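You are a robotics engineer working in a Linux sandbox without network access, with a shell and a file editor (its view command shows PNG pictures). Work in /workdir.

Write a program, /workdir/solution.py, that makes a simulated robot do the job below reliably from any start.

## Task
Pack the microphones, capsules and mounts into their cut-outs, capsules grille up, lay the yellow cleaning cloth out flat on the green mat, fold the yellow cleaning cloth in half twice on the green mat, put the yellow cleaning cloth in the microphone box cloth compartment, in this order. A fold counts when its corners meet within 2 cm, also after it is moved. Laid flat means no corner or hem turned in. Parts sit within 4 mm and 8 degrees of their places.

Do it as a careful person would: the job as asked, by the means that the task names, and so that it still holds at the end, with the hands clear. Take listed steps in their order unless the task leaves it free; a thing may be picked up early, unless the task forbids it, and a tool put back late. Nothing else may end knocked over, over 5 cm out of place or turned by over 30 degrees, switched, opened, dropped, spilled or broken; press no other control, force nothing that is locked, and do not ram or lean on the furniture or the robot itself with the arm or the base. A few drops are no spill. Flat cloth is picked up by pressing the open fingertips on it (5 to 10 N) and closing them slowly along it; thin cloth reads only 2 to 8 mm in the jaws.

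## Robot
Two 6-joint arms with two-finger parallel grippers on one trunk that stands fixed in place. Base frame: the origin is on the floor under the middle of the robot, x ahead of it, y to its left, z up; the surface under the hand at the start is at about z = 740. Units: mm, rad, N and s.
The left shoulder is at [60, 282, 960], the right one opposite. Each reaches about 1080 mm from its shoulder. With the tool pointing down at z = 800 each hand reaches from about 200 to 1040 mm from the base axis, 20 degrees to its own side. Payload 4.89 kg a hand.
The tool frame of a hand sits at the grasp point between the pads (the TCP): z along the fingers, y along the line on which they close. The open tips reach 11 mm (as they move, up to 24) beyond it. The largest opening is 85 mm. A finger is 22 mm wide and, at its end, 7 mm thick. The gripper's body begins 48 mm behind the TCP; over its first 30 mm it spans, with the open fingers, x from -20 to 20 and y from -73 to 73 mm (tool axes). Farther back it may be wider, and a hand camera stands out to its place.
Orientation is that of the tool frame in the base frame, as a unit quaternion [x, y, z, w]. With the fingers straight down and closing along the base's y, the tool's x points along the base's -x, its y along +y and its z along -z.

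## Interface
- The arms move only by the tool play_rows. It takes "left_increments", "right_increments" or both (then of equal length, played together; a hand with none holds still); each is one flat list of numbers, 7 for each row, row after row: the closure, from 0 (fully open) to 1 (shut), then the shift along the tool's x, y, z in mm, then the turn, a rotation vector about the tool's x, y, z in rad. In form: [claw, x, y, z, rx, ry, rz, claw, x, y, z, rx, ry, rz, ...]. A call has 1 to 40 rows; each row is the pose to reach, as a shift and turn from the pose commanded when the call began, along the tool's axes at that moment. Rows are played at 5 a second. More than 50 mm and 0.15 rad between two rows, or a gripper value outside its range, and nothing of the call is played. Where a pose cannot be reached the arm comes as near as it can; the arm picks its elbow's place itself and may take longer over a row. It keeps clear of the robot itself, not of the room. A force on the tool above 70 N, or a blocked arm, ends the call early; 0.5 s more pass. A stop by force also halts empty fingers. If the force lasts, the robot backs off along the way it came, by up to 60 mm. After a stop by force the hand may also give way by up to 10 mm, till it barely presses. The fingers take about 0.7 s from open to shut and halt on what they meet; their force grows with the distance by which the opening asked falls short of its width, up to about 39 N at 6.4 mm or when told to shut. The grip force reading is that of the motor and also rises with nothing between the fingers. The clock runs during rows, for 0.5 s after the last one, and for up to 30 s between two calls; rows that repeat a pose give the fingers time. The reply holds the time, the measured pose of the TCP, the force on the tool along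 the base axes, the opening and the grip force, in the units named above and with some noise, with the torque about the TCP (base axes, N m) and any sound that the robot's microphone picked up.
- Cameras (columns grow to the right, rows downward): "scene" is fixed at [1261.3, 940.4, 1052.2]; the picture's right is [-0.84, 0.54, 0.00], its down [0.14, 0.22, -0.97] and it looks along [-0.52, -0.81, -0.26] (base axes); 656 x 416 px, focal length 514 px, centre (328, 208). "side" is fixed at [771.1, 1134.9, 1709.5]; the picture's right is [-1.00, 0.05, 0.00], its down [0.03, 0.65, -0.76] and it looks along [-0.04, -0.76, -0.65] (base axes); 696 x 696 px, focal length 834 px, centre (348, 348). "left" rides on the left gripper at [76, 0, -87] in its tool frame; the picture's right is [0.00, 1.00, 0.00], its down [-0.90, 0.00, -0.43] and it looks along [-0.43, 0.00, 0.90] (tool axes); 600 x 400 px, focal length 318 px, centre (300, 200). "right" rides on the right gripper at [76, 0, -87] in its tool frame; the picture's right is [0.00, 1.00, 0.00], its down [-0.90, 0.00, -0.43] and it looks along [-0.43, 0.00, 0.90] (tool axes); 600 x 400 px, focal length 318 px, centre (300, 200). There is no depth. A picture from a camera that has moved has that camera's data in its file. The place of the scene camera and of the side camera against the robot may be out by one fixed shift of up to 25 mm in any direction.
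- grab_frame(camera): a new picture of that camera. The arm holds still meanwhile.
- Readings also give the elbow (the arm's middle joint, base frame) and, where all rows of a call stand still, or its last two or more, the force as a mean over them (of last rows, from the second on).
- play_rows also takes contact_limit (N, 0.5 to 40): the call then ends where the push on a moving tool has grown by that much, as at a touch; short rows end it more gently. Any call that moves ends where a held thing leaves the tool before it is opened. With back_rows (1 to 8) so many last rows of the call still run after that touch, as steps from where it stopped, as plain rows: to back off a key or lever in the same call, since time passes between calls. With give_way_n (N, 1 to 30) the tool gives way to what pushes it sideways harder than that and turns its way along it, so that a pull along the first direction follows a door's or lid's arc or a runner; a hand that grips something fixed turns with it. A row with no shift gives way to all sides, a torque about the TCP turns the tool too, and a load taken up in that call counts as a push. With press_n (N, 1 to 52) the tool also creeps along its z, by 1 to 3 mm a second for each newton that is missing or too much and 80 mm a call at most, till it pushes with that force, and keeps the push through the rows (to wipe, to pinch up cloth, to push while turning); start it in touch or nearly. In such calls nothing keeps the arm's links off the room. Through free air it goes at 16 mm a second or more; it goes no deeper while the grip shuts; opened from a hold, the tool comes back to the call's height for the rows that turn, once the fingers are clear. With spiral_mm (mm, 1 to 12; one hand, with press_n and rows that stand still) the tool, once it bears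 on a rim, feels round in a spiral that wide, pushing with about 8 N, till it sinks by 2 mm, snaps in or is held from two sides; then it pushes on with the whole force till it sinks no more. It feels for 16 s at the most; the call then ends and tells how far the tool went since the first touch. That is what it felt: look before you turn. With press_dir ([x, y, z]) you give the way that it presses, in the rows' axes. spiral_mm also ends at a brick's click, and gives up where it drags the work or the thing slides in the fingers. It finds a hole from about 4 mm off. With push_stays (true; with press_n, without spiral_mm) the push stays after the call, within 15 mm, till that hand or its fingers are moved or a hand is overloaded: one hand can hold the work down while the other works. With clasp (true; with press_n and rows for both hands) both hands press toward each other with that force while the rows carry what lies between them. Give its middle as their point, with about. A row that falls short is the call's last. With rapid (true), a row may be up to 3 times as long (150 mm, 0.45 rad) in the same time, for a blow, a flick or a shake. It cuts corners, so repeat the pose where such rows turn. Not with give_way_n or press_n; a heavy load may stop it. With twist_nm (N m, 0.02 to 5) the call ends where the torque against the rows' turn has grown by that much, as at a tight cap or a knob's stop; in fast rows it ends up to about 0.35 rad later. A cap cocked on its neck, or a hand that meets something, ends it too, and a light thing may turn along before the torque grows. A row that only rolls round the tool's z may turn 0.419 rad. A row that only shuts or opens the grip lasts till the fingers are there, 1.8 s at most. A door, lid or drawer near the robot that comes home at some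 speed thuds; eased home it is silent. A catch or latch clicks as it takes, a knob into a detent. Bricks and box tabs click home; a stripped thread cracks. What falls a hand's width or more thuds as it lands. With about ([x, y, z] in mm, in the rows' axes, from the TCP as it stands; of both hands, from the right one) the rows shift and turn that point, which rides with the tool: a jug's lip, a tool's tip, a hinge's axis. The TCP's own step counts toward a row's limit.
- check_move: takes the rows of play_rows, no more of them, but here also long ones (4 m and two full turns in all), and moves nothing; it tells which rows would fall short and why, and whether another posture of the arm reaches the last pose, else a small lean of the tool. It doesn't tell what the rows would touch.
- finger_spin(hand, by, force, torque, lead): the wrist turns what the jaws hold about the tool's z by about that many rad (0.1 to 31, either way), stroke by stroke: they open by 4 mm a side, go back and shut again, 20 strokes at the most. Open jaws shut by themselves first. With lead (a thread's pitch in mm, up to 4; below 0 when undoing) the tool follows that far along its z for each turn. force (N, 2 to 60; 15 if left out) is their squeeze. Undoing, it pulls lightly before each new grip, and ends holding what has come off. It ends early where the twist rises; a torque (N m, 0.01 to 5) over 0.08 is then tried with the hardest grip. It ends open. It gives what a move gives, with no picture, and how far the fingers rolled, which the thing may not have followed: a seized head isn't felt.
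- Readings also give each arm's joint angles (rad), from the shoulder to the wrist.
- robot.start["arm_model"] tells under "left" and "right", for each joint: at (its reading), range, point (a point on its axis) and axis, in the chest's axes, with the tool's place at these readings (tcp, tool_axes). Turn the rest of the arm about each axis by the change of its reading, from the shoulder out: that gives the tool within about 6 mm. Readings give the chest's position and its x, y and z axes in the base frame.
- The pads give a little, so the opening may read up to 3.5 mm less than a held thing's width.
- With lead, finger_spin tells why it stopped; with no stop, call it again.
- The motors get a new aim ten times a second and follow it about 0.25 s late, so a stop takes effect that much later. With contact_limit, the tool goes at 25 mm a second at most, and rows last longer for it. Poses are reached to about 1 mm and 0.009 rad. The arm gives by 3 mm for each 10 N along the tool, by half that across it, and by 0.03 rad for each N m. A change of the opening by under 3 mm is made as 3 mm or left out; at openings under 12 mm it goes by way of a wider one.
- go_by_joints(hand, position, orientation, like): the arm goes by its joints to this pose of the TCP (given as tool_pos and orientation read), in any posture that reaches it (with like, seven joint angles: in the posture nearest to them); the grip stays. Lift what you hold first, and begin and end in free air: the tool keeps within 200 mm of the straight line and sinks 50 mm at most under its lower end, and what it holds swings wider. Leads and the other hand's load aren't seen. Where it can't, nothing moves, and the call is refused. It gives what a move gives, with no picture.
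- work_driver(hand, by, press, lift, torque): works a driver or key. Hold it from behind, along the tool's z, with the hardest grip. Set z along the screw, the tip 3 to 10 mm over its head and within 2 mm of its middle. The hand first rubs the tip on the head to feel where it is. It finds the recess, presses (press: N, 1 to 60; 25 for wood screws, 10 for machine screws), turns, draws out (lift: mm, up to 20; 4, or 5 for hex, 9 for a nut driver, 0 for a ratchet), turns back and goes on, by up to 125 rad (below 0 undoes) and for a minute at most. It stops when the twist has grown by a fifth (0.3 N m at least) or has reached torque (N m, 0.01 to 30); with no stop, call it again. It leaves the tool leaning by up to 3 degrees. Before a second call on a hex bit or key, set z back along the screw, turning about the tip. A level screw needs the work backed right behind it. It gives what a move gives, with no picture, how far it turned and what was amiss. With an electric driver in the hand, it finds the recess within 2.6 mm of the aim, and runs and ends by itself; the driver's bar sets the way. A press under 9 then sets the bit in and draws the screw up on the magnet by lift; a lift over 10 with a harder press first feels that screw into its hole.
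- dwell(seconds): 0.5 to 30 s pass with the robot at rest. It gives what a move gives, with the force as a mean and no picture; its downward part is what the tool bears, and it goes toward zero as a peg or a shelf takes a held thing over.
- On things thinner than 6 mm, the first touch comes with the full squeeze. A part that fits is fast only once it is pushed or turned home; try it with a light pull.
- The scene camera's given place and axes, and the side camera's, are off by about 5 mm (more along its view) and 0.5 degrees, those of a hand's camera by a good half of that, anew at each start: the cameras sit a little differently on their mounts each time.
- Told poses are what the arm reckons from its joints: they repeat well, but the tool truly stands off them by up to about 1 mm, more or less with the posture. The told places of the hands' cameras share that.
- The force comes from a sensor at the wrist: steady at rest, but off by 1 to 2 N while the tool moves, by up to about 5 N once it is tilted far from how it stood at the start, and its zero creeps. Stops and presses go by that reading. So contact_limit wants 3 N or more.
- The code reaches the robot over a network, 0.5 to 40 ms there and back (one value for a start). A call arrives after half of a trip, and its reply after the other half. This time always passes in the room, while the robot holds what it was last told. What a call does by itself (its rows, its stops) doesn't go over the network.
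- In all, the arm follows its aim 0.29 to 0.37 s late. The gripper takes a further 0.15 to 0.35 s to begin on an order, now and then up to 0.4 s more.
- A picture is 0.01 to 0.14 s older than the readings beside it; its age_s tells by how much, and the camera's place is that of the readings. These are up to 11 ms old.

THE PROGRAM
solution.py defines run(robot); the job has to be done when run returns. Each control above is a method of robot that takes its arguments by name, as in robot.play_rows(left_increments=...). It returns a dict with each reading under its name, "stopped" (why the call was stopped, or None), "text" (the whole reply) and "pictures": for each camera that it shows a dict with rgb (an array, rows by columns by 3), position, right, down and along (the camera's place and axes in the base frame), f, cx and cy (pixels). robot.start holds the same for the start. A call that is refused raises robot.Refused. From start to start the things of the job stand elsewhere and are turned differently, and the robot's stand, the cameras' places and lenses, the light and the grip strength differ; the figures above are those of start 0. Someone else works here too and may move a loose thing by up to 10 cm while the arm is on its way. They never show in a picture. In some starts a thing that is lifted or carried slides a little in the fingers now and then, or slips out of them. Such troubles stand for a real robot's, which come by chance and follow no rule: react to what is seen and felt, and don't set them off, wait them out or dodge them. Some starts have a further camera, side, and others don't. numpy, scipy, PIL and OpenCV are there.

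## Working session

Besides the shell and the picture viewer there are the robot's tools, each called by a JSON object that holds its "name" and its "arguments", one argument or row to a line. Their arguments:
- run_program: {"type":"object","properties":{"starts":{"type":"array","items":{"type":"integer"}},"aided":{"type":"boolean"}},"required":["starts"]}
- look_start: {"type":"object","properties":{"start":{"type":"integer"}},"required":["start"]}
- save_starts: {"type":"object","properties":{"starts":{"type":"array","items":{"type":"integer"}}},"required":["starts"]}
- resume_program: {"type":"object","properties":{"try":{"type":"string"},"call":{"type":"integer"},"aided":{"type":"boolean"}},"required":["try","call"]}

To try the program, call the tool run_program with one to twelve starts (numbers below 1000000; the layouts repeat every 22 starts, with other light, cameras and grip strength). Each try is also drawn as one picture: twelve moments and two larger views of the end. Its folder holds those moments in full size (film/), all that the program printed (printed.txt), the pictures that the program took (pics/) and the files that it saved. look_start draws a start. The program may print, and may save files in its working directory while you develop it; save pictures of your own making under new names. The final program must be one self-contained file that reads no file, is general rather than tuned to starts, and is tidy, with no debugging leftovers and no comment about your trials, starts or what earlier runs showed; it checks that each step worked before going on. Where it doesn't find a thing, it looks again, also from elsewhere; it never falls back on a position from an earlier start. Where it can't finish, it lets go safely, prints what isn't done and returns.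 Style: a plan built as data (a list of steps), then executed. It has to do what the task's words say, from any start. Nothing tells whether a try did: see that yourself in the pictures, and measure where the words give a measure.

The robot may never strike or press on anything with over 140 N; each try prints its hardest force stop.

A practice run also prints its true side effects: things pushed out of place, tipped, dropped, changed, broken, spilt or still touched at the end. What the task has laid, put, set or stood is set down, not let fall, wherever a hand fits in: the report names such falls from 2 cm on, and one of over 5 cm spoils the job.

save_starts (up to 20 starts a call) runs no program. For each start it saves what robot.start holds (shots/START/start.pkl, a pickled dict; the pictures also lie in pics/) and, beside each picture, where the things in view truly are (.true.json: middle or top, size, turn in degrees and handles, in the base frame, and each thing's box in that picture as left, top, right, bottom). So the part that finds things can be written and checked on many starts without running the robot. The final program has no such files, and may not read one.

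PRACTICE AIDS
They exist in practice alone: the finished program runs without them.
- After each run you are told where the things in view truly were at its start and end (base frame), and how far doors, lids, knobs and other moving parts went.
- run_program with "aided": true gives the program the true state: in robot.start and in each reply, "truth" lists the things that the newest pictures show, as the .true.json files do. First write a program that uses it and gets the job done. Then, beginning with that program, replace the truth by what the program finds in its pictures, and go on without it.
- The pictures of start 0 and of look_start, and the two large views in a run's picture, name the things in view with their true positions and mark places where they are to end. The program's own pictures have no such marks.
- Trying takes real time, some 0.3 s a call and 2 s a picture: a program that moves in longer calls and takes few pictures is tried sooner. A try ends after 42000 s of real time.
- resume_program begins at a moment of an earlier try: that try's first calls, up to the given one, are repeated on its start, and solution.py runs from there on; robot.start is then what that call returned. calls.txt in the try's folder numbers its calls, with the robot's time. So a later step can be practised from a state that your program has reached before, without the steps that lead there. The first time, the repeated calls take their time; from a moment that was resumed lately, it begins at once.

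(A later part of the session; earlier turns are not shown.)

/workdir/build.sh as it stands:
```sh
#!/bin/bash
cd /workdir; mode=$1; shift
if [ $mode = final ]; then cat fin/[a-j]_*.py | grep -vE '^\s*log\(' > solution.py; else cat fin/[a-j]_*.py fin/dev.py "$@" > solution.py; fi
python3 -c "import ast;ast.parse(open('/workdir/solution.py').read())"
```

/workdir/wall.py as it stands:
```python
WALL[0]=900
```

```bash
cd /workdir && echo "WALL[0]=1050" > wall.py && ./build.sh dev wall.py && wc -l solution.py
```

```text
2158 solution.py
```

{"name": "run_program", "arguments": {
  "starts": [2288,2289,2291,2292,2294,2295,2298,2300,2302,2305,2307,2308],
  "aided": true
}}

```text
start 2288: the program ran to its end; ended at 693 s after 313 calls; force stops 0; side effects: none; picture: runs/048_start2288/film.png
truly, at the start (base frame, mm): microphone box middle [550.0, 82.0, 754.0], turned -49.0 degrees; pencil microphone middle [579.0, 140.0, 758.0], turned 45.0 degrees; microphone capsule middle [644.0, 61.0, 762.0], turned 131.0 degrees; swivel mount middle [520.0, 129.0, 764.0], turned 37.0 degrees; pencil microphone middle [625.0, 171.0, 758.0], turned 37.0 degrees; microphone capsule middle [689.0, 99.0, 762.0], turned 131.0 degrees; swivel mount middle [575.0, 65.0, 764.0], turned 44.0 degrees; yellow cleaning cloth middle [1033.0, 566.0, 756.0], its own corners [[1016.0, 436.0, 741.0], [1052.0, 540.0, 742.0], [1080.0, 675.0, 742.0], [948.0, 553.0, 742.0]], 31% lying open; green mat top [845.0, 279.0, 740.0], turned -135.0 degrees; microphone box cloth compartment top [598.0, 123.0, 748.0], turned -49.0 degrees; red jack lead middle [592.0, -211.0, 743.0]; blue jack lead middle [543.0, -260.0, 743.0]; red jack plug middle [687.0, -279.0, 747.0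], turned -135.0 degrees; red jack plug middle [661.0, -305.0, 747.0], turned -135.0 degrees; blue jack plug middle [637.0, -329.0, 747.0], turned -135.0 degrees; blue jack plug middle [612.0, -354.0, 747.0], turned -135.0 degrees
truly, at the end (base frame, mm): microphone box middle [550.0, 81.0, 754.0], turned -49.0 degrees; pencil microphone middle [423.0, 32.0, 759.0], turned 41.0 degrees; microphone capsule middle [483.0, -37.0, 762.0], turned 102.0 degrees; swivel mount middle [554.0, -35.0, 764.0], turned -49.0 degrees; pencil microphone middle [461.0, 63.0, 759.0], turned -139.0 degrees; microphone capsule middle [520.0, -5.0, 762.0], turned 130.0 degrees; swivel mount middle [509.0, -74.0, 764.0], turned -49.0 degrees; yellow cleaning cloth middle [606.0, 127.0, 751.0], its own corners [[612.0, 226.0, 749.0], [613.0, 229.0, 750.0], [609.0, 228.0, 752.0], [607.0, 221.0, 749.0]], 26% lying open; green mat top [845.0, 279.0, 740.0], turned -135.0 degrees; microphone box cloth compartment top [597.0, 122.0, 748.0], turned -49.0 degrees; blue jack lead middle [543.0, -260.0, 743.0]; blue jack plug middle [612.0, -354.0, 747.0], turned -135.0 degrees; blue jack plug middle [637.0, -329.0, 747.0], turned -135.0 degrees; red jack lead middle [592.0, -211.0, 743.0]; red jack plug middle [661.0, -305.0, 747.0], turned -135.0 degrees; red jack plug middle [687.0, -279.0, 747.0], turned -135.0 degrees
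All steps are done.

start 2289: the program ran to its end; ended at 776 s after 337 calls; force stops 0; side effects: none; picture: runs/048_start2289/film.png
truly, at the start (base frame, mm): microphone box middle [725.0, 58.0, 754.0], turned -124.0 degrees; pencil microphone middle [788.0, 46.0, 758.0], turned -30.0 degrees; microphone capsule middle [730.0, -39.0, 762.0], turned 56.0 degrees; swivel mount middle [762.0, 100.0, 764.0], turned -38.0 degrees; pencil microphone middle [830.0, 9.0, 758.0], turned -37.0 degrees; microphone capsule middle [778.0, -71.0, 762.0], turned 56.0 degrees; swivel mount middle [715.0, 29.0, 764.0], turned -31.0 degrees; yellow cleaning cloth middle [1033.0, 603.0, 757.0], its own corners [[1017.0, 489.0, 741.0], [1040.0, 585.0, 740.0], [1072.0, 719.0, 743.0], [953.0, 560.0, 742.0]], 29% lying open; green mat top [845.0, 350.0, 740.0], turned -135.0 degrees; microphone box cloth compartment top [777.0, 23.0, 748.0], turned -124.0 degrees; blue jack plug middle [612.0, -284.0, 747.0], turned -135.0 degrees; blue jack lead middle [543.0, -189.0, 743.0]; blue jack plug middle [637.0, -258.0, 747.0], turned -135.0 degrees; red jack plug middle [661.0, -234.0, 747.0], turned -135.0 degrees; red jack lead middle [592.0, -140.0, 743.0]; red jack plug middle [687.0, -209.0, 747.0], turned -135.0 degrees
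truly, at the end (base frame, mm): microphone box middle [724.0, 57.0, 754.0], turned -124.0 degrees; pencil microphone middle [641.0, 165.0, 759.0], turned 146.0 degrees; microphone capsule middle [591.0, 89.0, 762.0], turned 58.0 degrees; swivel mount middle [613.0, 21.0, 764.0], turned -123.0 degrees; pencil microphone middle [682.0, 137.0, 758.0], turned -34.0 degrees; microphone capsule middle [632.0, 62.0, 762.0], turned 53.0 degrees; swivel mount middle [563.0, 54.0, 764.0], turned -124.0 degrees; yellow cleaning cloth middle [786.0, 22.0, 753.0], its own corners [[693.0, -5.0, 750.0], [695.0, 5.0, 749.0], [695.0, 2.0, 758.0], [699.0, -11.0, 749.0]], 25% lying open; green mat top [845.0, 350.0, 740.0], turned -135.0 degrees; microphone box cloth compartment top [776.0, 22.0, 748.0], turned -124.0 degrees; blue jack plug middle [612.0, -284.0, 747.0], turned -135.0 degrees; blue jack lead middle [543.0, -189.0, 743.0]; blue jack plug middle [637.0, -258.0, 747.0], turned -135.0 degrees; red jack plug middle [661.0, -234.0, 747.0], turned -135.0 degrees; red jack lead middle [592.0, -140.0, 743.0]
All steps are done.

start 2291: the program ran to its end; ended at 448 s after 279 calls; force stops 0; side effects: none; picture: runs/048_start2291/film.png
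truly, at the start (base frame, mm): microphone box middle [755.0, 47.0, 754.0], turned -127.0 degrees; pencil microphone middle [818.0, 31.0, 758.0], turned -33.0 degrees; microphone capsule middle [754.0, -51.0, 762.0], turned 53.0 degrees; swivel mount middle [794.0, 86.0, 764.0], turned -41.0 degrees; pencil microphone middle [857.0, -8.0, 758.0], turned -40.0 degrees; microphone capsule middle [801.0, -85.0, 762.0], turned 53.0 degrees; swivel mount middle [743.0, 18.0, 764.0], turned -34.0 degrees; yellow cleaning cloth middle [1059.0, 530.0, 758.0], its own corners [[1027.0, 411.0, 742.0], [1051.0, 503.0, 741.0], [1094.0, 639.0, 742.0], [991.0, 487.0, 741.0]], 28% lying open; green mat top [845.0, 350.0, 740.0], turned -135.0 degrees; microphone box cloth compartment top [805.0, 9.0, 748.0], turned -127.0 degrees; blue jack lead middle [543.0, -189.0, 743.0]; red jack lead middle [592.0, -140.0, 743.0]; blue jack plug middle [612.0, -284.0, 747.0], turned -135.0 degrees; blue jack plug middle [637.0, -258.0, 747.0], turned -135.0 degrees; red jack plug middle [661.0, -234.0, 747.0], turned -135.0 degrees; red jack plug middle [687.0, -209.0, 747.0], turned -135.0 degrees
truly, at the end (base frame, mm): microphone box middle [753.0, 47.0, 754.0], turned -127.0 degrees; pencil microphone middle [678.0, 159.0, 759.0], turned 143.0 degrees; microphone capsule middle [623.0, 87.0, 762.0], turned 54.0 degrees; swivel mount middle [641.0, 18.0, 764.0], turned -127.0 degrees; pencil microphone middle [716.0, 130.0, 758.0], turned 143.0 degrees; microphone capsule middle [662.0, 57.0, 762.0], turned 50.0 degrees; swivel mount middle [593.0, 54.0, 764.0], turned -127.0 degrees; yellow cleaning cloth middle [1059.0, 530.0, 758.0], its own corners [[1027.0, 411.0, 742.0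], [1051.0, 503.0, 741.0], [1094.0, 639.0, 742.0], [991.0, 487.0, 741.0]], 28% lying open; green mat top [845.0, 350.0, 740.0], turned -135.0 degrees; microphone box cloth compartment top [804.0, 9.0, 748.0], turned -127.0 degrees; blue jack plug middle [612.0, -284.0, 747.0], turned -135.0 degrees; blue jack lead middle [543.0, -189.0, 743.0]; blue jack plug middle [637.0, -258.0, 747.0], turned -135.0 degrees; red jack plug middle [661.0, -234.0, 747.0], turned -135.0 degrees; red jack lead middle [592.0, -140.0, 743.0]
lay the cloth out flat: the cloth is not to be seen
lay the cloth out flat: the cloth is not to be seen
lay the cloth out flat: the cloth is not to be seen
lay the cloth out flat: the cloth is not to be seen
lay the cloth out flat: the cloth is not to be seen
lay the cloth out flat: the cloth is not to be seen
Not done: lay the cloth out flat; fold the cloth in half; fold it in half again; turn its corners to the front; put it in its compartment; check the packed parts again

start 2292: the program ran to its end; ended at 546 s after 252 calls; force stops 0; side effects: none; picture: runs/048_start2292/film.png
truly, at the start (base frame, mm): microphone box middle [677.0, 77.0, 754.0], turned -143.0 degrees; pencil microphone middle [733.0, 44.0, 758.0], turned -49.0 degrees; microphone capsule middle [649.0, -16.0, 762.0], turned 37.0 degrees; swivel mount middle [725.0, 104.0, 764.0], turned -57.0 degrees; pencil microphone middle [760.0, -4.0, 758.0], turned -56.0 degrees; microphone capsule middle [684.0, -62.0, 762.0], turned 37.0 degrees; swivel mount middle [657.0, 53.0, 764.0], turned -50.0 degrees; yellow cleaning cloth middle [1053.0, 503.0, 759.0], its own corners [[1036.0, 389.0, 741.0], [1058.0, 484.0, 741.0], [1103.0, 602.0, 743.0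], [964.0, 476.0, 742.0]], 29% lying open; green mat top [845.0, 279.0, 740.0], turned -135.0 degrees; microphone box cloth compartment top [714.0, 27.0, 748.0], turned -143.0 degrees; red jack plug middle [687.0, -279.0, 747.0], turned -135.0 degrees; red jack plug middle [661.0, -305.0, 747.0], turned -135.0 degrees; blue jack plug middle [637.0, -329.0, 747.0], turned -135.0 degrees; red jack lead middle [592.0, -211.0, 743.0]; blue jack plug middle [612.0, -354.0, 747.0], turned -135.0 degrees; blue jack lead middle [543.0, -260.0, 743.0]
truly, at the end (base frame, mm): microphone box middle [675.0, 75.0, 754.0], turned -143.0 degrees; pencil microphone middle [633.0, 204.0, 759.0], turned 127.0 degrees; microphone capsule middle [561.0, 150.0, 762.0], turned 33.0 degrees; swivel mount middle [559.0, 79.0, 764.0], turned -143.0 degrees; pencil microphone middle [664.0, 164.0, 759.0], turned 127.0 degrees; microphone capsule middle [591.0, 110.0, 762.0], turned 38.0 degrees; swivel mount middle [524.0, 127.0, 764.0], turned -143.0 degrees; yellow cleaning cloth middle [719.0, 19.0, 751.0], its own corners [[615.0, 40.0, 749.0], [631.0, 25.0, 749.0], [627.0, 26.0, 750.0], [617.0, 38.0, 749.0]], 27% lying open; green mat top [845.0, 279.0, 740.0], turned -135.0 degrees; microphone box cloth compartment top [713.0, 25.0, 748.0], turned -143.0 degrees; blue jack lead middle [543.0, -260.0, 743.0]; blue jack plug middle [612.0, -354.0, 747.0], turned -135.0 degrees; blue jack plug middle [637.0, -329.0, 747.0], turned -135.0 degrees; red jack lead middle [592.0, -211.0, 743.0]; red jack plug middle [661.0, -305.0, 747.0], turned -135.0 degrees; red jack plug middle [687.0, -279.0, 747.0], turned -135.0 degrees
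All steps are done.

start 2294: the program ran to its end; ended at 1109 s after 458 calls; force stops 0; side effects: none; picture: runs/048_start2294/film.png
truly, at the start (base frame, mm): microphone box middle [678.0, 146.0, 754.0], turned 35.0 degrees; pencil microphone middle [623.0, 181.0, 758.0], turned 129.0 degrees; microphone capsule middle [708.0, 239.0, 762.0], turned -145.0 degrees; swivel mount middle [629.0, 121.0, 764.0], turned 121.0 degrees; pencil microphone middle [597.0, 230.0, 758.0], turned 122.0 degrees; microphone capsule middle [675.0, 286.0, 762.0], turned -145.0 degrees; swivel mount middle [698.0, 170.0, 764.0], turned 128.0 degrees; yellow cleaning cloth middle [1039.0, 563.0, 760.0], its own corners [[1040.0, 452.0, 741.0], [1042.0, 546.0, 740.0], [1043.0, 694.0, 743.0], [998.0, 482.0, 766.0]], 27% lying open; green mat top [845.0, 279.0, 740.0], turned -135.0 degrees; microphone box cloth compartment top [642.0, 198.0, 748.0], turned 35.0 degrees; red jack lead middle [592.0, -211.0, 743.0]; blue jack lead middle [543.0, -260.0, 743.0]; red jack plug middle [661.0, -305.0, 747.0], turned -135.0 degrees; red jack plug middle [687.0, -279.0, 747.0], turned -135.0 degrees; blue jack plug middle [637.0, -329.0, 747.0], turned -135.0 degrees; blue jack plug middle [612.0, -354.0, 747.0], turned -135.0 degrees
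truly, at the end (base frame, mm): microphone box middle [576.0, 44.0, 754.0], turned 45.0 degrees; pencil microphone middle [637.0, -78.0, 758.0], turned -45.0 degrees; microphone capsule middle [700.0, -13.0, 762.0], turned -137.0 degrees; swivel mount middle [691.0, 57.0, 764.0], turned 45.0 degrees; pencil microphone middle [599.0, -43.0, 759.0], turned 135.0 degrees; microphone capsule middle [663.0, 22.0, 762.0], turned -131.0 degrees; swivel mount middle [734.0, 14.0, 764.0], turned 45.0 degrees; yellow cleaning cloth middle [813.0, 230.0, 744.0], its own corners [[864.0, 422.0, 745.0], [624.0, 274.0, 742.0], [786.0, 38.0, 758.0], [956.0, 196.0, 740.0]], 84% lying open; green mat top [845.0, 279.0, 740.0], turned -135.0 degrees; microphone box cloth compartment top [532.0, 88.0, 748.0], turned 45.0 degrees; red jack lead middle [592.0, -211.0, 743.0]; red jack plug middle [687.0, -279.0, 747.0], turned -135.0 degrees; red t-shirt middle [1288.0, 505.0, 784.0], its own corners (two of the hem, then the upper outer ends) [[1360.0, 444.0, 744.0], [1267.0, 499.0, 742.0], [1435.0, 539.0, 752.0], [1294.0, 414.0, 741.0]], the middle of its top edge [1232.0, 605.0, 744.0], 12% lying open; red jack plug middle [661.0, -305.0, 747.0], turned -135.0 degrees; blue jack lead middle [543.0, -260.0, 743.0]; blue jack plug middle [637.0, -329.0, 747.0], turned -135.0 degrees
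fold it in half again: the cloth's sides and corners do not meet as they should
fold the cloth in half: the cloth's sides and corners do not meet as they should
out of time

start 2295: the program ran to its end; ended at 684 s after 301 calls; force stops 0; side effects: none; picture: runs/048_start2295/film.png
truly, at the start (base frame, mm): microphone box middle [682.0, 124.0, 754.0], turned 166.0 degrees; pencil microphone middle [692.0, 59.0, 758.0], turned -100.0 degrees; microphone capsule middle [593.0, 86.0, 762.0], turned -14.0 degrees; swivel mount middle [734.0, 103.0, 764.0], turned -108.0 degrees; pencil microphone middle [672.0, 8.0, 758.0], turned -107.0 degrees; microphone capsule middle [579.0, 30.0, 762.0], turned -14.0 degrees; swivel mount middle [651.0, 123.0, 764.0], turned -101.0 degrees; yellow cleaning cloth middle [990.0, 506.0, 758.0], its own corners [[968.0, 396.0, 741.0], [997.0, 490.0, 741.0], [990.0, 632.0, 741.0], [924.0, 453.0, 743.0]], 28% lying open; green mat top [845.0, 279.0, 740.0], turned -135.0 degrees; microphone box cloth compartment top [667.0, 62.0, 748.0], turned 166.0 degrees; red jack plug middle [661.0, -305.0, 747.0], turned -135.0 degrees; red jack plug middle [687.0, -279.0, 747.0], turned -135.0 degrees; blue jack plug middle [637.0, -329.0, 747.0], turned -135.0 degrees; blue jack plug middle [612.0, -354.0, 747.0], turned -135.0 degrees; red jack lead middle [592.0, -211.0, 743.0]; blue jack lead middle [543.0, -260.0, 743.0]
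truly, at the end (base frame, mm): microphone box middle [681.0, 123.0, 754.0], turned 166.0 degrees; pencil microphone middle [755.0, 237.0, 758.0], turned 76.0 degrees; microphone capsule middle [666.0, 259.0, 762.0], turned 16.0 degrees; swivel mount middle [609.0, 216.0, 764.0], turned -14.0 degrees; pencil microphone middle [742.0, 189.0, 759.0], turned 76.0 degrees; microphone capsule middle [654.0, 210.0, 762.0], turned 18.0 degrees; swivel mount middle [623.0, 274.0, 764.0], turned -14.0 degrees; yellow cleaning cloth middle [671.0, 57.0, 751.0], its own corners [[619.0, 141.0, 758.0], [618.0, 138.0, 751.0], [621.0, 143.0, 752.0], [619.0, 141.0, 752.0]], 26% lying open; green mat top [845.0, 279.0, 740.0], turned -135.0 degrees; microphone box cloth compartment top [666.0, 62.0, 748.0], turned 166.0 degrees; blue jack lead middle [543.0, -260.0, 743.0]; blue jack plug middle [612.0, -354.0, 747.0], turned -135.0 degrees; blue jack plug middle [637.0, -329.0, 747.0], turned -135.0 degrees; red jack lead middle [592.0, -211.0, 743.0]; red jack plug middle [661.0, -305.0, 747.0], turned -135.0 degrees; red jack plug middle [687.0, -279.0, 747.0], turned -135.0 degrees
fold the cloth in half: the cloth's sides and corners do not meet as they should
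All steps are done.

start 2298: the program ran to its end; ended at 808 s after 337 calls; force stops 0; side effects: none; picture: runs/048_start2298/film.png
truly, at the start (base frame, mm): microphone box middle [796.0, 66.0, 754.0], turned 7.0 degrees; pencil microphone middle [763.0, 122.0, 758.0], turned 101.0 degrees; microphone capsule middle [866.0, 133.0, 762.0], turned -173.0 degrees; swivel mount middle [740.0, 67.0, 764.0], turned 93.0 degrees; pencil microphone middle [763.0, 177.0, 758.0], turned 94.0 degrees; microphone capsule middle [858.0, 190.0, 762.0], turned -173.0 degrees; swivel mount middle [824.0, 77.0, 764.0], turned 100.0 degrees; yellow cleaning cloth middle [1066.0, 599.0, 758.0], its own corners [[1055.0, 483.0, 741.0], [1073.0, 584.0, 741.0], [1068.0, 744.0, 741.0], [998.0, 539.0, 741.0]], 28% lying open; green mat top [880.0, 314.0, 740.0], turned -135.0 degrees; microphone box cloth compartment top [788.0, 128.0, 748.0], turned 7.0 degrees; blue jack plug middle [647.0, -319.0, 747.0], turned -135.0 degrees; blue jack plug middle [672.0, -294.0, 747.0], turned -135.0 degrees; red jack plug middle [696.0, -270.0, 747.0], turned -135.0 degrees; blue jack lead middle [578.0, -225.0, 743.0]; red jack plug middle [722.0, -244.0, 747.0], turned -135.0 degrees; red jack lead middle [628.0, -175.0, 743.0]
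truly, at the end (base frame, mm): microphone box middle [793.0, 64.0, 754.0], turned 7.0 degrees; pencil microphone middle [764.0, -68.0, 759.0], turned -83.0 degrees; microphone capsule middle [854.0, -57.0, 762.0], turned 170.0 degrees; swivel mount middle [892.0, 3.0, 764.0], turned 8.0 degrees; pencil microphone middle [759.0, -19.0, 759.0], turned -83.0 degrees; microphone capsule middle [848.0, -8.0, 762.0], turned -172.0 degrees; swivel mount middle [900.0, -57.0, 764.0], turned -173.0 degrees; yellow cleaning cloth middle [788.0, 131.0, 751.0], its own corners [[708.0, 193.0, 750.0], [713.0, 200.0, 754.0], [709.0, 173.0, 749.0], [708.0, 174.0, 752.0]], 27% lying open; green mat top [880.0, 314.0, 740.0], turned -135.0 degrees; microphone box cloth compartment top [785.0, 127.0, 748.0], turned 7.0 degrees; blue jack lead middle [578.0, -225.0, 743.0]; blue jack plug middle [647.0, -319.0, 747.0], turned -135.0 degrees; blue jack plug middle [672.0, -294.0, 747.0], turned -135.0 degrees; red jack lead middle [628.0, -175.0, 743.0]; red jack plug middle [696.0, -270.0, 747.0], turned -135.0 degrees
All steps are done.

start 2300: the program ran to its end; ended at 1183 s after 463 calls; force stops 0; side effects: none; picture: runs/048_start2300/film.png
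truly, at the start (base frame, mm): microphone box middle [675.0, 139.0, 754.0], turned -80.0 degrees; pencil microphone middle [730.0, 174.0, 758.0], turned 14.0 degrees; microphone capsule middle [746.0, 72.0, 762.0], turned 100.0 degrees; swivel mount middle [674.0, 195.0, 764.0], turned 6.0 degrees; pencil microphone middle [786.0, 177.0, 758.0], turned 7.0 degrees; microphone capsule middle [803.0, 82.0, 762.0], turned 100.0 degrees; swivel mount middle [688.0, 111.0, 764.0], turned 13.0 degrees; yellow cleaning cloth middle [999.0, 614.0, 759.0], its own corners [[982.0, 501.0, 741.0], [989.0, 597.0, 741.0], [1018.0, 730.0, 741.0], [958.0, 565.0, 755.0]], 23% lying open; green mat top [845.0, 350.0, 740.0], turned -135.0 degrees; microphone box cloth compartment top [737.0, 150.0, 748.0], turned -80.0 degrees; red jack plug middle [661.0, -234.0, 747.0], turned -135.0 degrees; blue jack plug middle [637.0, -258.0, 747.0], turned -135.0 degrees; red jack plug middle [687.0, -209.0, 747.0], turned -135.0 degrees; blue jack plug middle [612.0, -284.0, 747.0], turned -135.0 degrees; red jack lead middle [592.0, -140.0, 743.0]; blue jack lead middle [543.0, -189.0, 743.0]
truly, at the end (base frame, mm): microphone box middle [674.0, 136.0, 754.0], turned -81.0 degrees; pencil microphone middle [540.0, 160.0, 759.0], turned -171.0 degrees; microphone capsule middle [554.0, 70.0, 762.0], turned 99.0 degrees; swivel mount middle [617.0, 35.0, 764.0], turned -81.0 degrees; pencil microphone middle [590.0, 168.0, 758.0], turned 9.0 degrees; microphone capsule middle [604.0, 78.0, 762.0], turned 96.0 degrees; swivel mount middle [557.0, 25.0, 764.0], turned -81.0 degrees; yellow cleaning cloth middle [740.0, 162.0, 752.0], its own corners [[684.0, 85.0, 750.0], [677.0,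 84.0, 749.0], [679.0, 85.0, 753.0], [684.0, 87.0, 749.0]], 27% lying open; green mat top [845.0, 350.0, 740.0], turned -135.0 degrees; microphone box cloth compartment top [736.0, 146.0, 748.0], turned -81.0 degrees; blue jack plug middle [612.0, -284.0, 747.0], turned -135.0 degrees; blue jack lead middle [543.0, -189.0, 743.0]; blue jack plug middle [637.0, -258.0, 747.0], turned -135.0 degrees; red jack plug middle [661.0, -234.0, 747.0], turned -135.0 degrees; red jack lead middle [592.0, -140.0, 743.0]
All steps are done.

start 2302: the program ran to its end; ended at 823 s after 351 calls; force stops 0; side effects: none; picture: runs/048_start2302/film.png
truly, at the start (base frame, mm): microphone box middle [689.0, 93.0, 754.0], turned 164.0 degrees; pencil microphone middle [697.0, 29.0, 758.0], turned -102.0 degrees; microphone capsule middle [599.0, 58.0, 762.0], turned -16.0 degrees; swivel mount middle [740.0, 71.0, 764.0], turned -110.0 degrees; pencil microphone middle [676.0, -22.0, 758.0], turned -109.0 degrees; microphone capsule middle [583.0, 2.0, 762.0], turned -16.0 degrees; swivel mount middle [658.0, 94.0, 764.0], turned -103.0 degrees; yellow cleaning cloth middle [1041.0, 549.0, 761.0], its own corners [[1015.0, 438.0, 741.0], [1036.0, 535.0, 741.0], [1056.0, 679.0, 742.0], [1008.0, 466.0, 779.0]], 20% lying open; green mat top [845.0, 279.0, 740.0], turned -135.0 degrees; microphone box cloth compartment top [672.0, 33.0, 748.0], turned 164.0 degrees; blue jack lead middle [543.0, -260.0, 743.0]; red jack lead middle [592.0, -211.0, 743.0]; blue jack plug middle [637.0, -329.0, 747.0], turned -135.0 degrees; red jack plug middle [661.0, -305.0, 747.0], turned -135.0 degrees; blue jack plug middle [612.0, -354.0, 747.0], turned -135.0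 degrees; red jack plug middle [687.0, -279.0, 747.0], turned -135.0 degrees
truly, at the end (base frame, mm): microphone box middle [683.0, 96.0, 754.0], turned 164.0 degrees; pencil microphone middle [760.0, 208.0, 759.0], turned 74.0 degrees; microphone capsule middle [673.0, 232.0, 762.0], turned 15.0 degrees; swivel mount middle [614.0, 190.0, 764.0], turned -16.0 degrees; pencil microphone middle [747.0, 160.0, 759.0], turned 75.0 degrees; microphone capsule middle [659.0, 183.0, 762.0], turned 12.0 degrees; swivel mount middle [631.0, 248.0, 764.0], turned -16.0 degrees; yellow cleaning cloth middle [674.0, 29.0, 751.0], its own corners [[622.0, 112.0, 752.0], [624.0, 116.0, 753.0], [622.0, 111.0, 756.0], [625.0, 111.0, 749.0]], 27% lying open; green mat top [845.0, 279.0, 740.0], turned -135.0 degrees; microphone box cloth compartment top [666.0, 35.0, 748.0], turned 164.0 degrees; blue jack lead middle [543.0, -260.0, 743.0]; blue jack plug middle [612.0, -354.0, 747.0], turned -135.0 degrees; blue jack plug middle [637.0, -329.0, 747.0], turned -135.0 degrees; red jack lead middle [592.0, -211.0, 743.0]; red jack plug middle [661.0, -305.0, 747.0], turned -135.0 degrees; red jack plug middle [687.0, -279.0, 747.0], turned -135.0 degrees
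All steps are done.

start 2305: the program ran to its end; ended at 964 s after 391 calls; force stops 0; side effects: none; picture: runs/048_start2305/film.png
truly, at the start (base frame, mm): microphone box middle [646.0, 187.0, 754.0], turned -50.0 degrees; pencil microphone middle [675.0, 245.0, 758.0], turned 44.0 degrees; microphone capsule middle [740.0, 165.0, 762.0], turned 130.0 degrees; swivel mount middle [616.0, 234.0, 764.0], turned 36.0 degrees; pencil microphone middle [722.0, 275.0, 758.0], turned 37.0 degrees; microphone capsule middle [785.0, 203.0, 762.0], turned 130.0 degrees; swivel mount middle [671.0, 169.0, 764.0], turned 43.0 degrees; yellow cleaning cloth middle [1027.0, 601.0, 758.0], its own corners [[1016.0, 486.0, 741.0], [1027.0, 575.0, 741.0], [1042.0, 712.0, 745.0], [973.0, 564.0, 741.0]], 27% lying open; green mat top [845.0, 279.0, 740.0], turned -135.0 degrees; microphone box cloth compartment top [694.0, 228.0, 748.0], turned -50.0 degrees; red jack plug middle [687.0, -279.0, 747.0], turned -135.0 degrees; red jack plug middle [661.0, -305.0, 747.0], turned -135.0 degrees; blue jack plug middle [637.0, -329.0, 747.0], turned -135.0 degrees; red jack lead middle [592.0, -211.0, 743.0]; blue jack plug middle [612.0, -354.0, 747.0], turned -135.0 degrees; blue jack lead middle [543.0, -260.0, 743.0]
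truly, at the end (base frame, mm): microphone box middle [644.0, 187.0, 754.0], turned -50.0 degrees; pencil microphone middle [518.0, 137.0, 758.0], turned -139.0 degrees; microphone capsule middle [576.0, 70.0, 762.0], turned 127.0 degrees; swivel mount middle [646.0, 70.0, 764.0], turned -50.0 degrees; pencil microphone middle [556.0, 171.0, 758.0], turned -140.0 degrees; microphone capsule middle [613.0, 101.0, 762.0], turned 128.0 degrees; swivel mount middle [602.0, 32.0, 764.0], turned -50.0 degrees; yellow cleaning cloth middle [697.0, 225.0, 752.0], its own corners [[702.0, 324.0, 757.0], [669.0, 193.0, 749.0], [704.0, 322.0, 749.0], [705.0, 328.0, 749.0]], 26% lying open; green mat top [845.0, 279.0, 740.0], turned -135.0 degrees; microphone box cloth compartment top [692.0, 228.0, 748.0], turned -50.0 degrees; blue jack lead middle [543.0, -260.0, 743.0]; blue jack plug middle [612.0, -354.0, 747.0], turned -135.0 degrees; blue jack plug middle [637.0, -329.0, 747.0], turned -135.0 degrees; red jack lead middle [592.0, -211.0, 743.0]; red jack plug middle [661.0, -305.0, 747.0], turned -135.0 degrees; red jack plug middle [687.0, -279.0, 747.0], turned -135.0 degrees
All steps are done.

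start 2307: the program ran to its end; ended at 640 s after 289 calls; force stops 0; side effects: none; picture: runs/048_start2307/film.png
truly, at the start (base frame, mm): microphone box middle [715.0, 102.0, 754.0], turned 112.0 degrees; pencil microphone middle [669.0, 57.0, 758.0], turned -154.0 degrees; microphone capsule middle [633.0, 153.0, 762.0], turned -68.0 degrees; swivel mount middle [728.0, 48.0, 764.0], turned -162.0 degrees; pencil microphone middle [615.0, 43.0, 758.0], turned -161.0 degrees; microphone capsule middle [579.0, 132.0, 762.0], turned -68.0 degrees; swivel mount middle [697.0, 127.0, 764.0], turned -155.0 degrees; yellow cleaning cloth middle [1006.0, 617.0, 759.0], its own corners [[992.0, 506.0, 741.0], [1009.0, 606.0, 740.0], [1013.0, 722.0, 742.0], [986.0, 538.0, 763.0]], 25% lying open; green mat top [845.0, 350.0, 740.0], turned -135.0 degrees; microphone box cloth compartment top [657.0, 79.0, 748.0], turned 112.0 degrees; blue jack lead middle [543.0, -189.0, 743.0]; red jack lead middle [592.0, -140.0, 743.0]; blue jack plug middle [637.0, -258.0, 747.0], turned -135.0 degrees; red jack plug middle [661.0, -234.0, 747.0], turned -135.0 degrees; blue jack plug middle [612.0, -284.0, 747.0], turned -135.0 degrees; red jack plug middle [687.0, -209.0, 747.0], turned -135.0 degrees
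truly, at the end (base frame, mm): microphone box middle [718.0, 98.0, 754.0], turned 112.0 degrees; pencil microphone middle [854.0, 105.0, 759.0], turned 22.0 degrees; microphone capsule middle [820.0, 189.0, 762.0], turned -63.0 degrees; swivel mount middle [751.0, 210.0, 764.0], turned -68.0 degrees; pencil microphone middle [808.0, 86.0, 759.0], turned -158.0 degrees; microphone capsule middle [774.0, 170.0, 762.0], turned -66.0 degrees; swivel mount middle [807.0, 233.0, 764.0], turned -68.0 degrees; yellow cleaning cloth middle [648.0, 75.0, 751.0], its own corners [[623.0, -18.0, 750.0], [618.0, -21.0, 749.0], [621.0, -19.0, 754.0], [622.0, -17.0, 749.0]], 27% lying open; green mat top [845.0, 350.0, 740.0], turned -135.0 degrees; microphone box cloth compartment top [660.0, 74.0, 748.0], turned 112.0 degrees; blue jack plug middle [612.0, -284.0, 747.0], turned -135.0 degrees; blue jack lead middle [543.0, -189.0, 743.0]; blue jack plug middle [637.0, -258.0, 747.0], turned -135.0 degrees; red jack plug middle [661.0, -234.0, 747.0], turned -135.0 degrees; red jack lead middle [592.0, -140.0, 743.0]
All steps are done.

start 2308: the program ran to its end; ended at 1085 s after 431 calls; force stops 0; side effects: none; picture: runs/048_start2308/film.png
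truly, at the start (base frame, mm): microphone box middle [693.0, -89.0, 754.0], turned 36.0 degrees; pencil microphone middle [637.0, -56.0, 758.0], turned 130.0 degrees; microphone capsule middle [721.0, 4.0, 762.0], turned -144.0 degrees; swivel mount middle [644.0, -116.0, 764.0], turned 122.0 degrees; pencil microphone middle [610.0, -7.0, 758.0], turned 123.0 degrees; microphone capsule middle [687.0, 50.0, 762.0], turned -144.0 degrees; swivel mount middle [712.0, -65.0, 764.0], turned 129.0 degrees; yellow cleaning cloth middle [1010.0, 423.0, 759.0], its own corners [[996.0, 308.0, 741.0], [1008.0, 403.0, 741.0], [1040.0, 543.0, 742.0], [948.0, 371.0, 741.0]], 25% lying open; green mat top [845.0, 208.0, 740.0], turned -135.0 degrees; microphone box cloth compartment top [655.0, -39.0, 748.0], turned 36.0 degrees; blue jack lead middle [543.0, -331.0, 743.0]; blue jack plug middle [612.0, -425.0, 747.0], turned -135.0 degrees; blue jack plug middle [637.0, -400.0, 747.0], turned -135.0 degrees; red jack plug middle [661.0, -376.0, 747.0], turned -135.0 degrees; red jack lead middle [592.0, -281.0, 743.0]; red jack plug middle [686.0, -350.0, 747.0], turned -135.0 degrees
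truly, at the end (base frame, mm): microphone box middle [652.0, -107.0, 754.0], turned 46.0 degrees; pencil microphone middle [716.0, -228.0, 759.0], turned -44.0 degrees; microphone capsule middle [777.0, -161.0, 762.0], turned -133.0 degrees; swivel mount middle [767.0, -91.0, 764.0], turned 46.0 degrees; pencil microphone middle [678.0, -194.0, 759.0], turned -43.0 degrees; microphone capsule middle [740.0, -127.0, 762.0], turned -130.0 degrees; swivel mount middle [811.0, -132.0, 764.0], turned 46.0 degrees; yellow cleaning cloth middle [799.0, 176.0, 742.0], its own corners [[800.0, 384.0, 741.0], [601.0, 179.0, 752.0], [790.0, -20.0, 742.0], [1003.0, 172.0, 741.0]], 94% lying open; green mat top [845.0, 208.0, 740.0], turned -135.0 degrees; microphone box cloth compartment top [607.0, -64.0, 748.0], turned 46.0 degrees; red jack lead middle [592.0, -281.0, 743.0]; red jack plug middle [686.0, -350.0, 747.0], turned -135.0 degrees; red t-shirt middle [1288.0, 434.0, 784.0], its own corners (two of the hem, then the upper outer ends) [[1360.0, 373.0, 744.0], [1267.0, 428.0, 742.0], [1435.0, 468.0, 752.0], [1294.0, 343.0, 741.0]], the middle of its top edge [1232.0, 535.0, 744.0], 12% lying open; red jack plug middle [661.0, -376.0, 747.0], turned -135.0 degrees; blue jack lead middle [543.0, -331.0, 743.0]
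out of time
```

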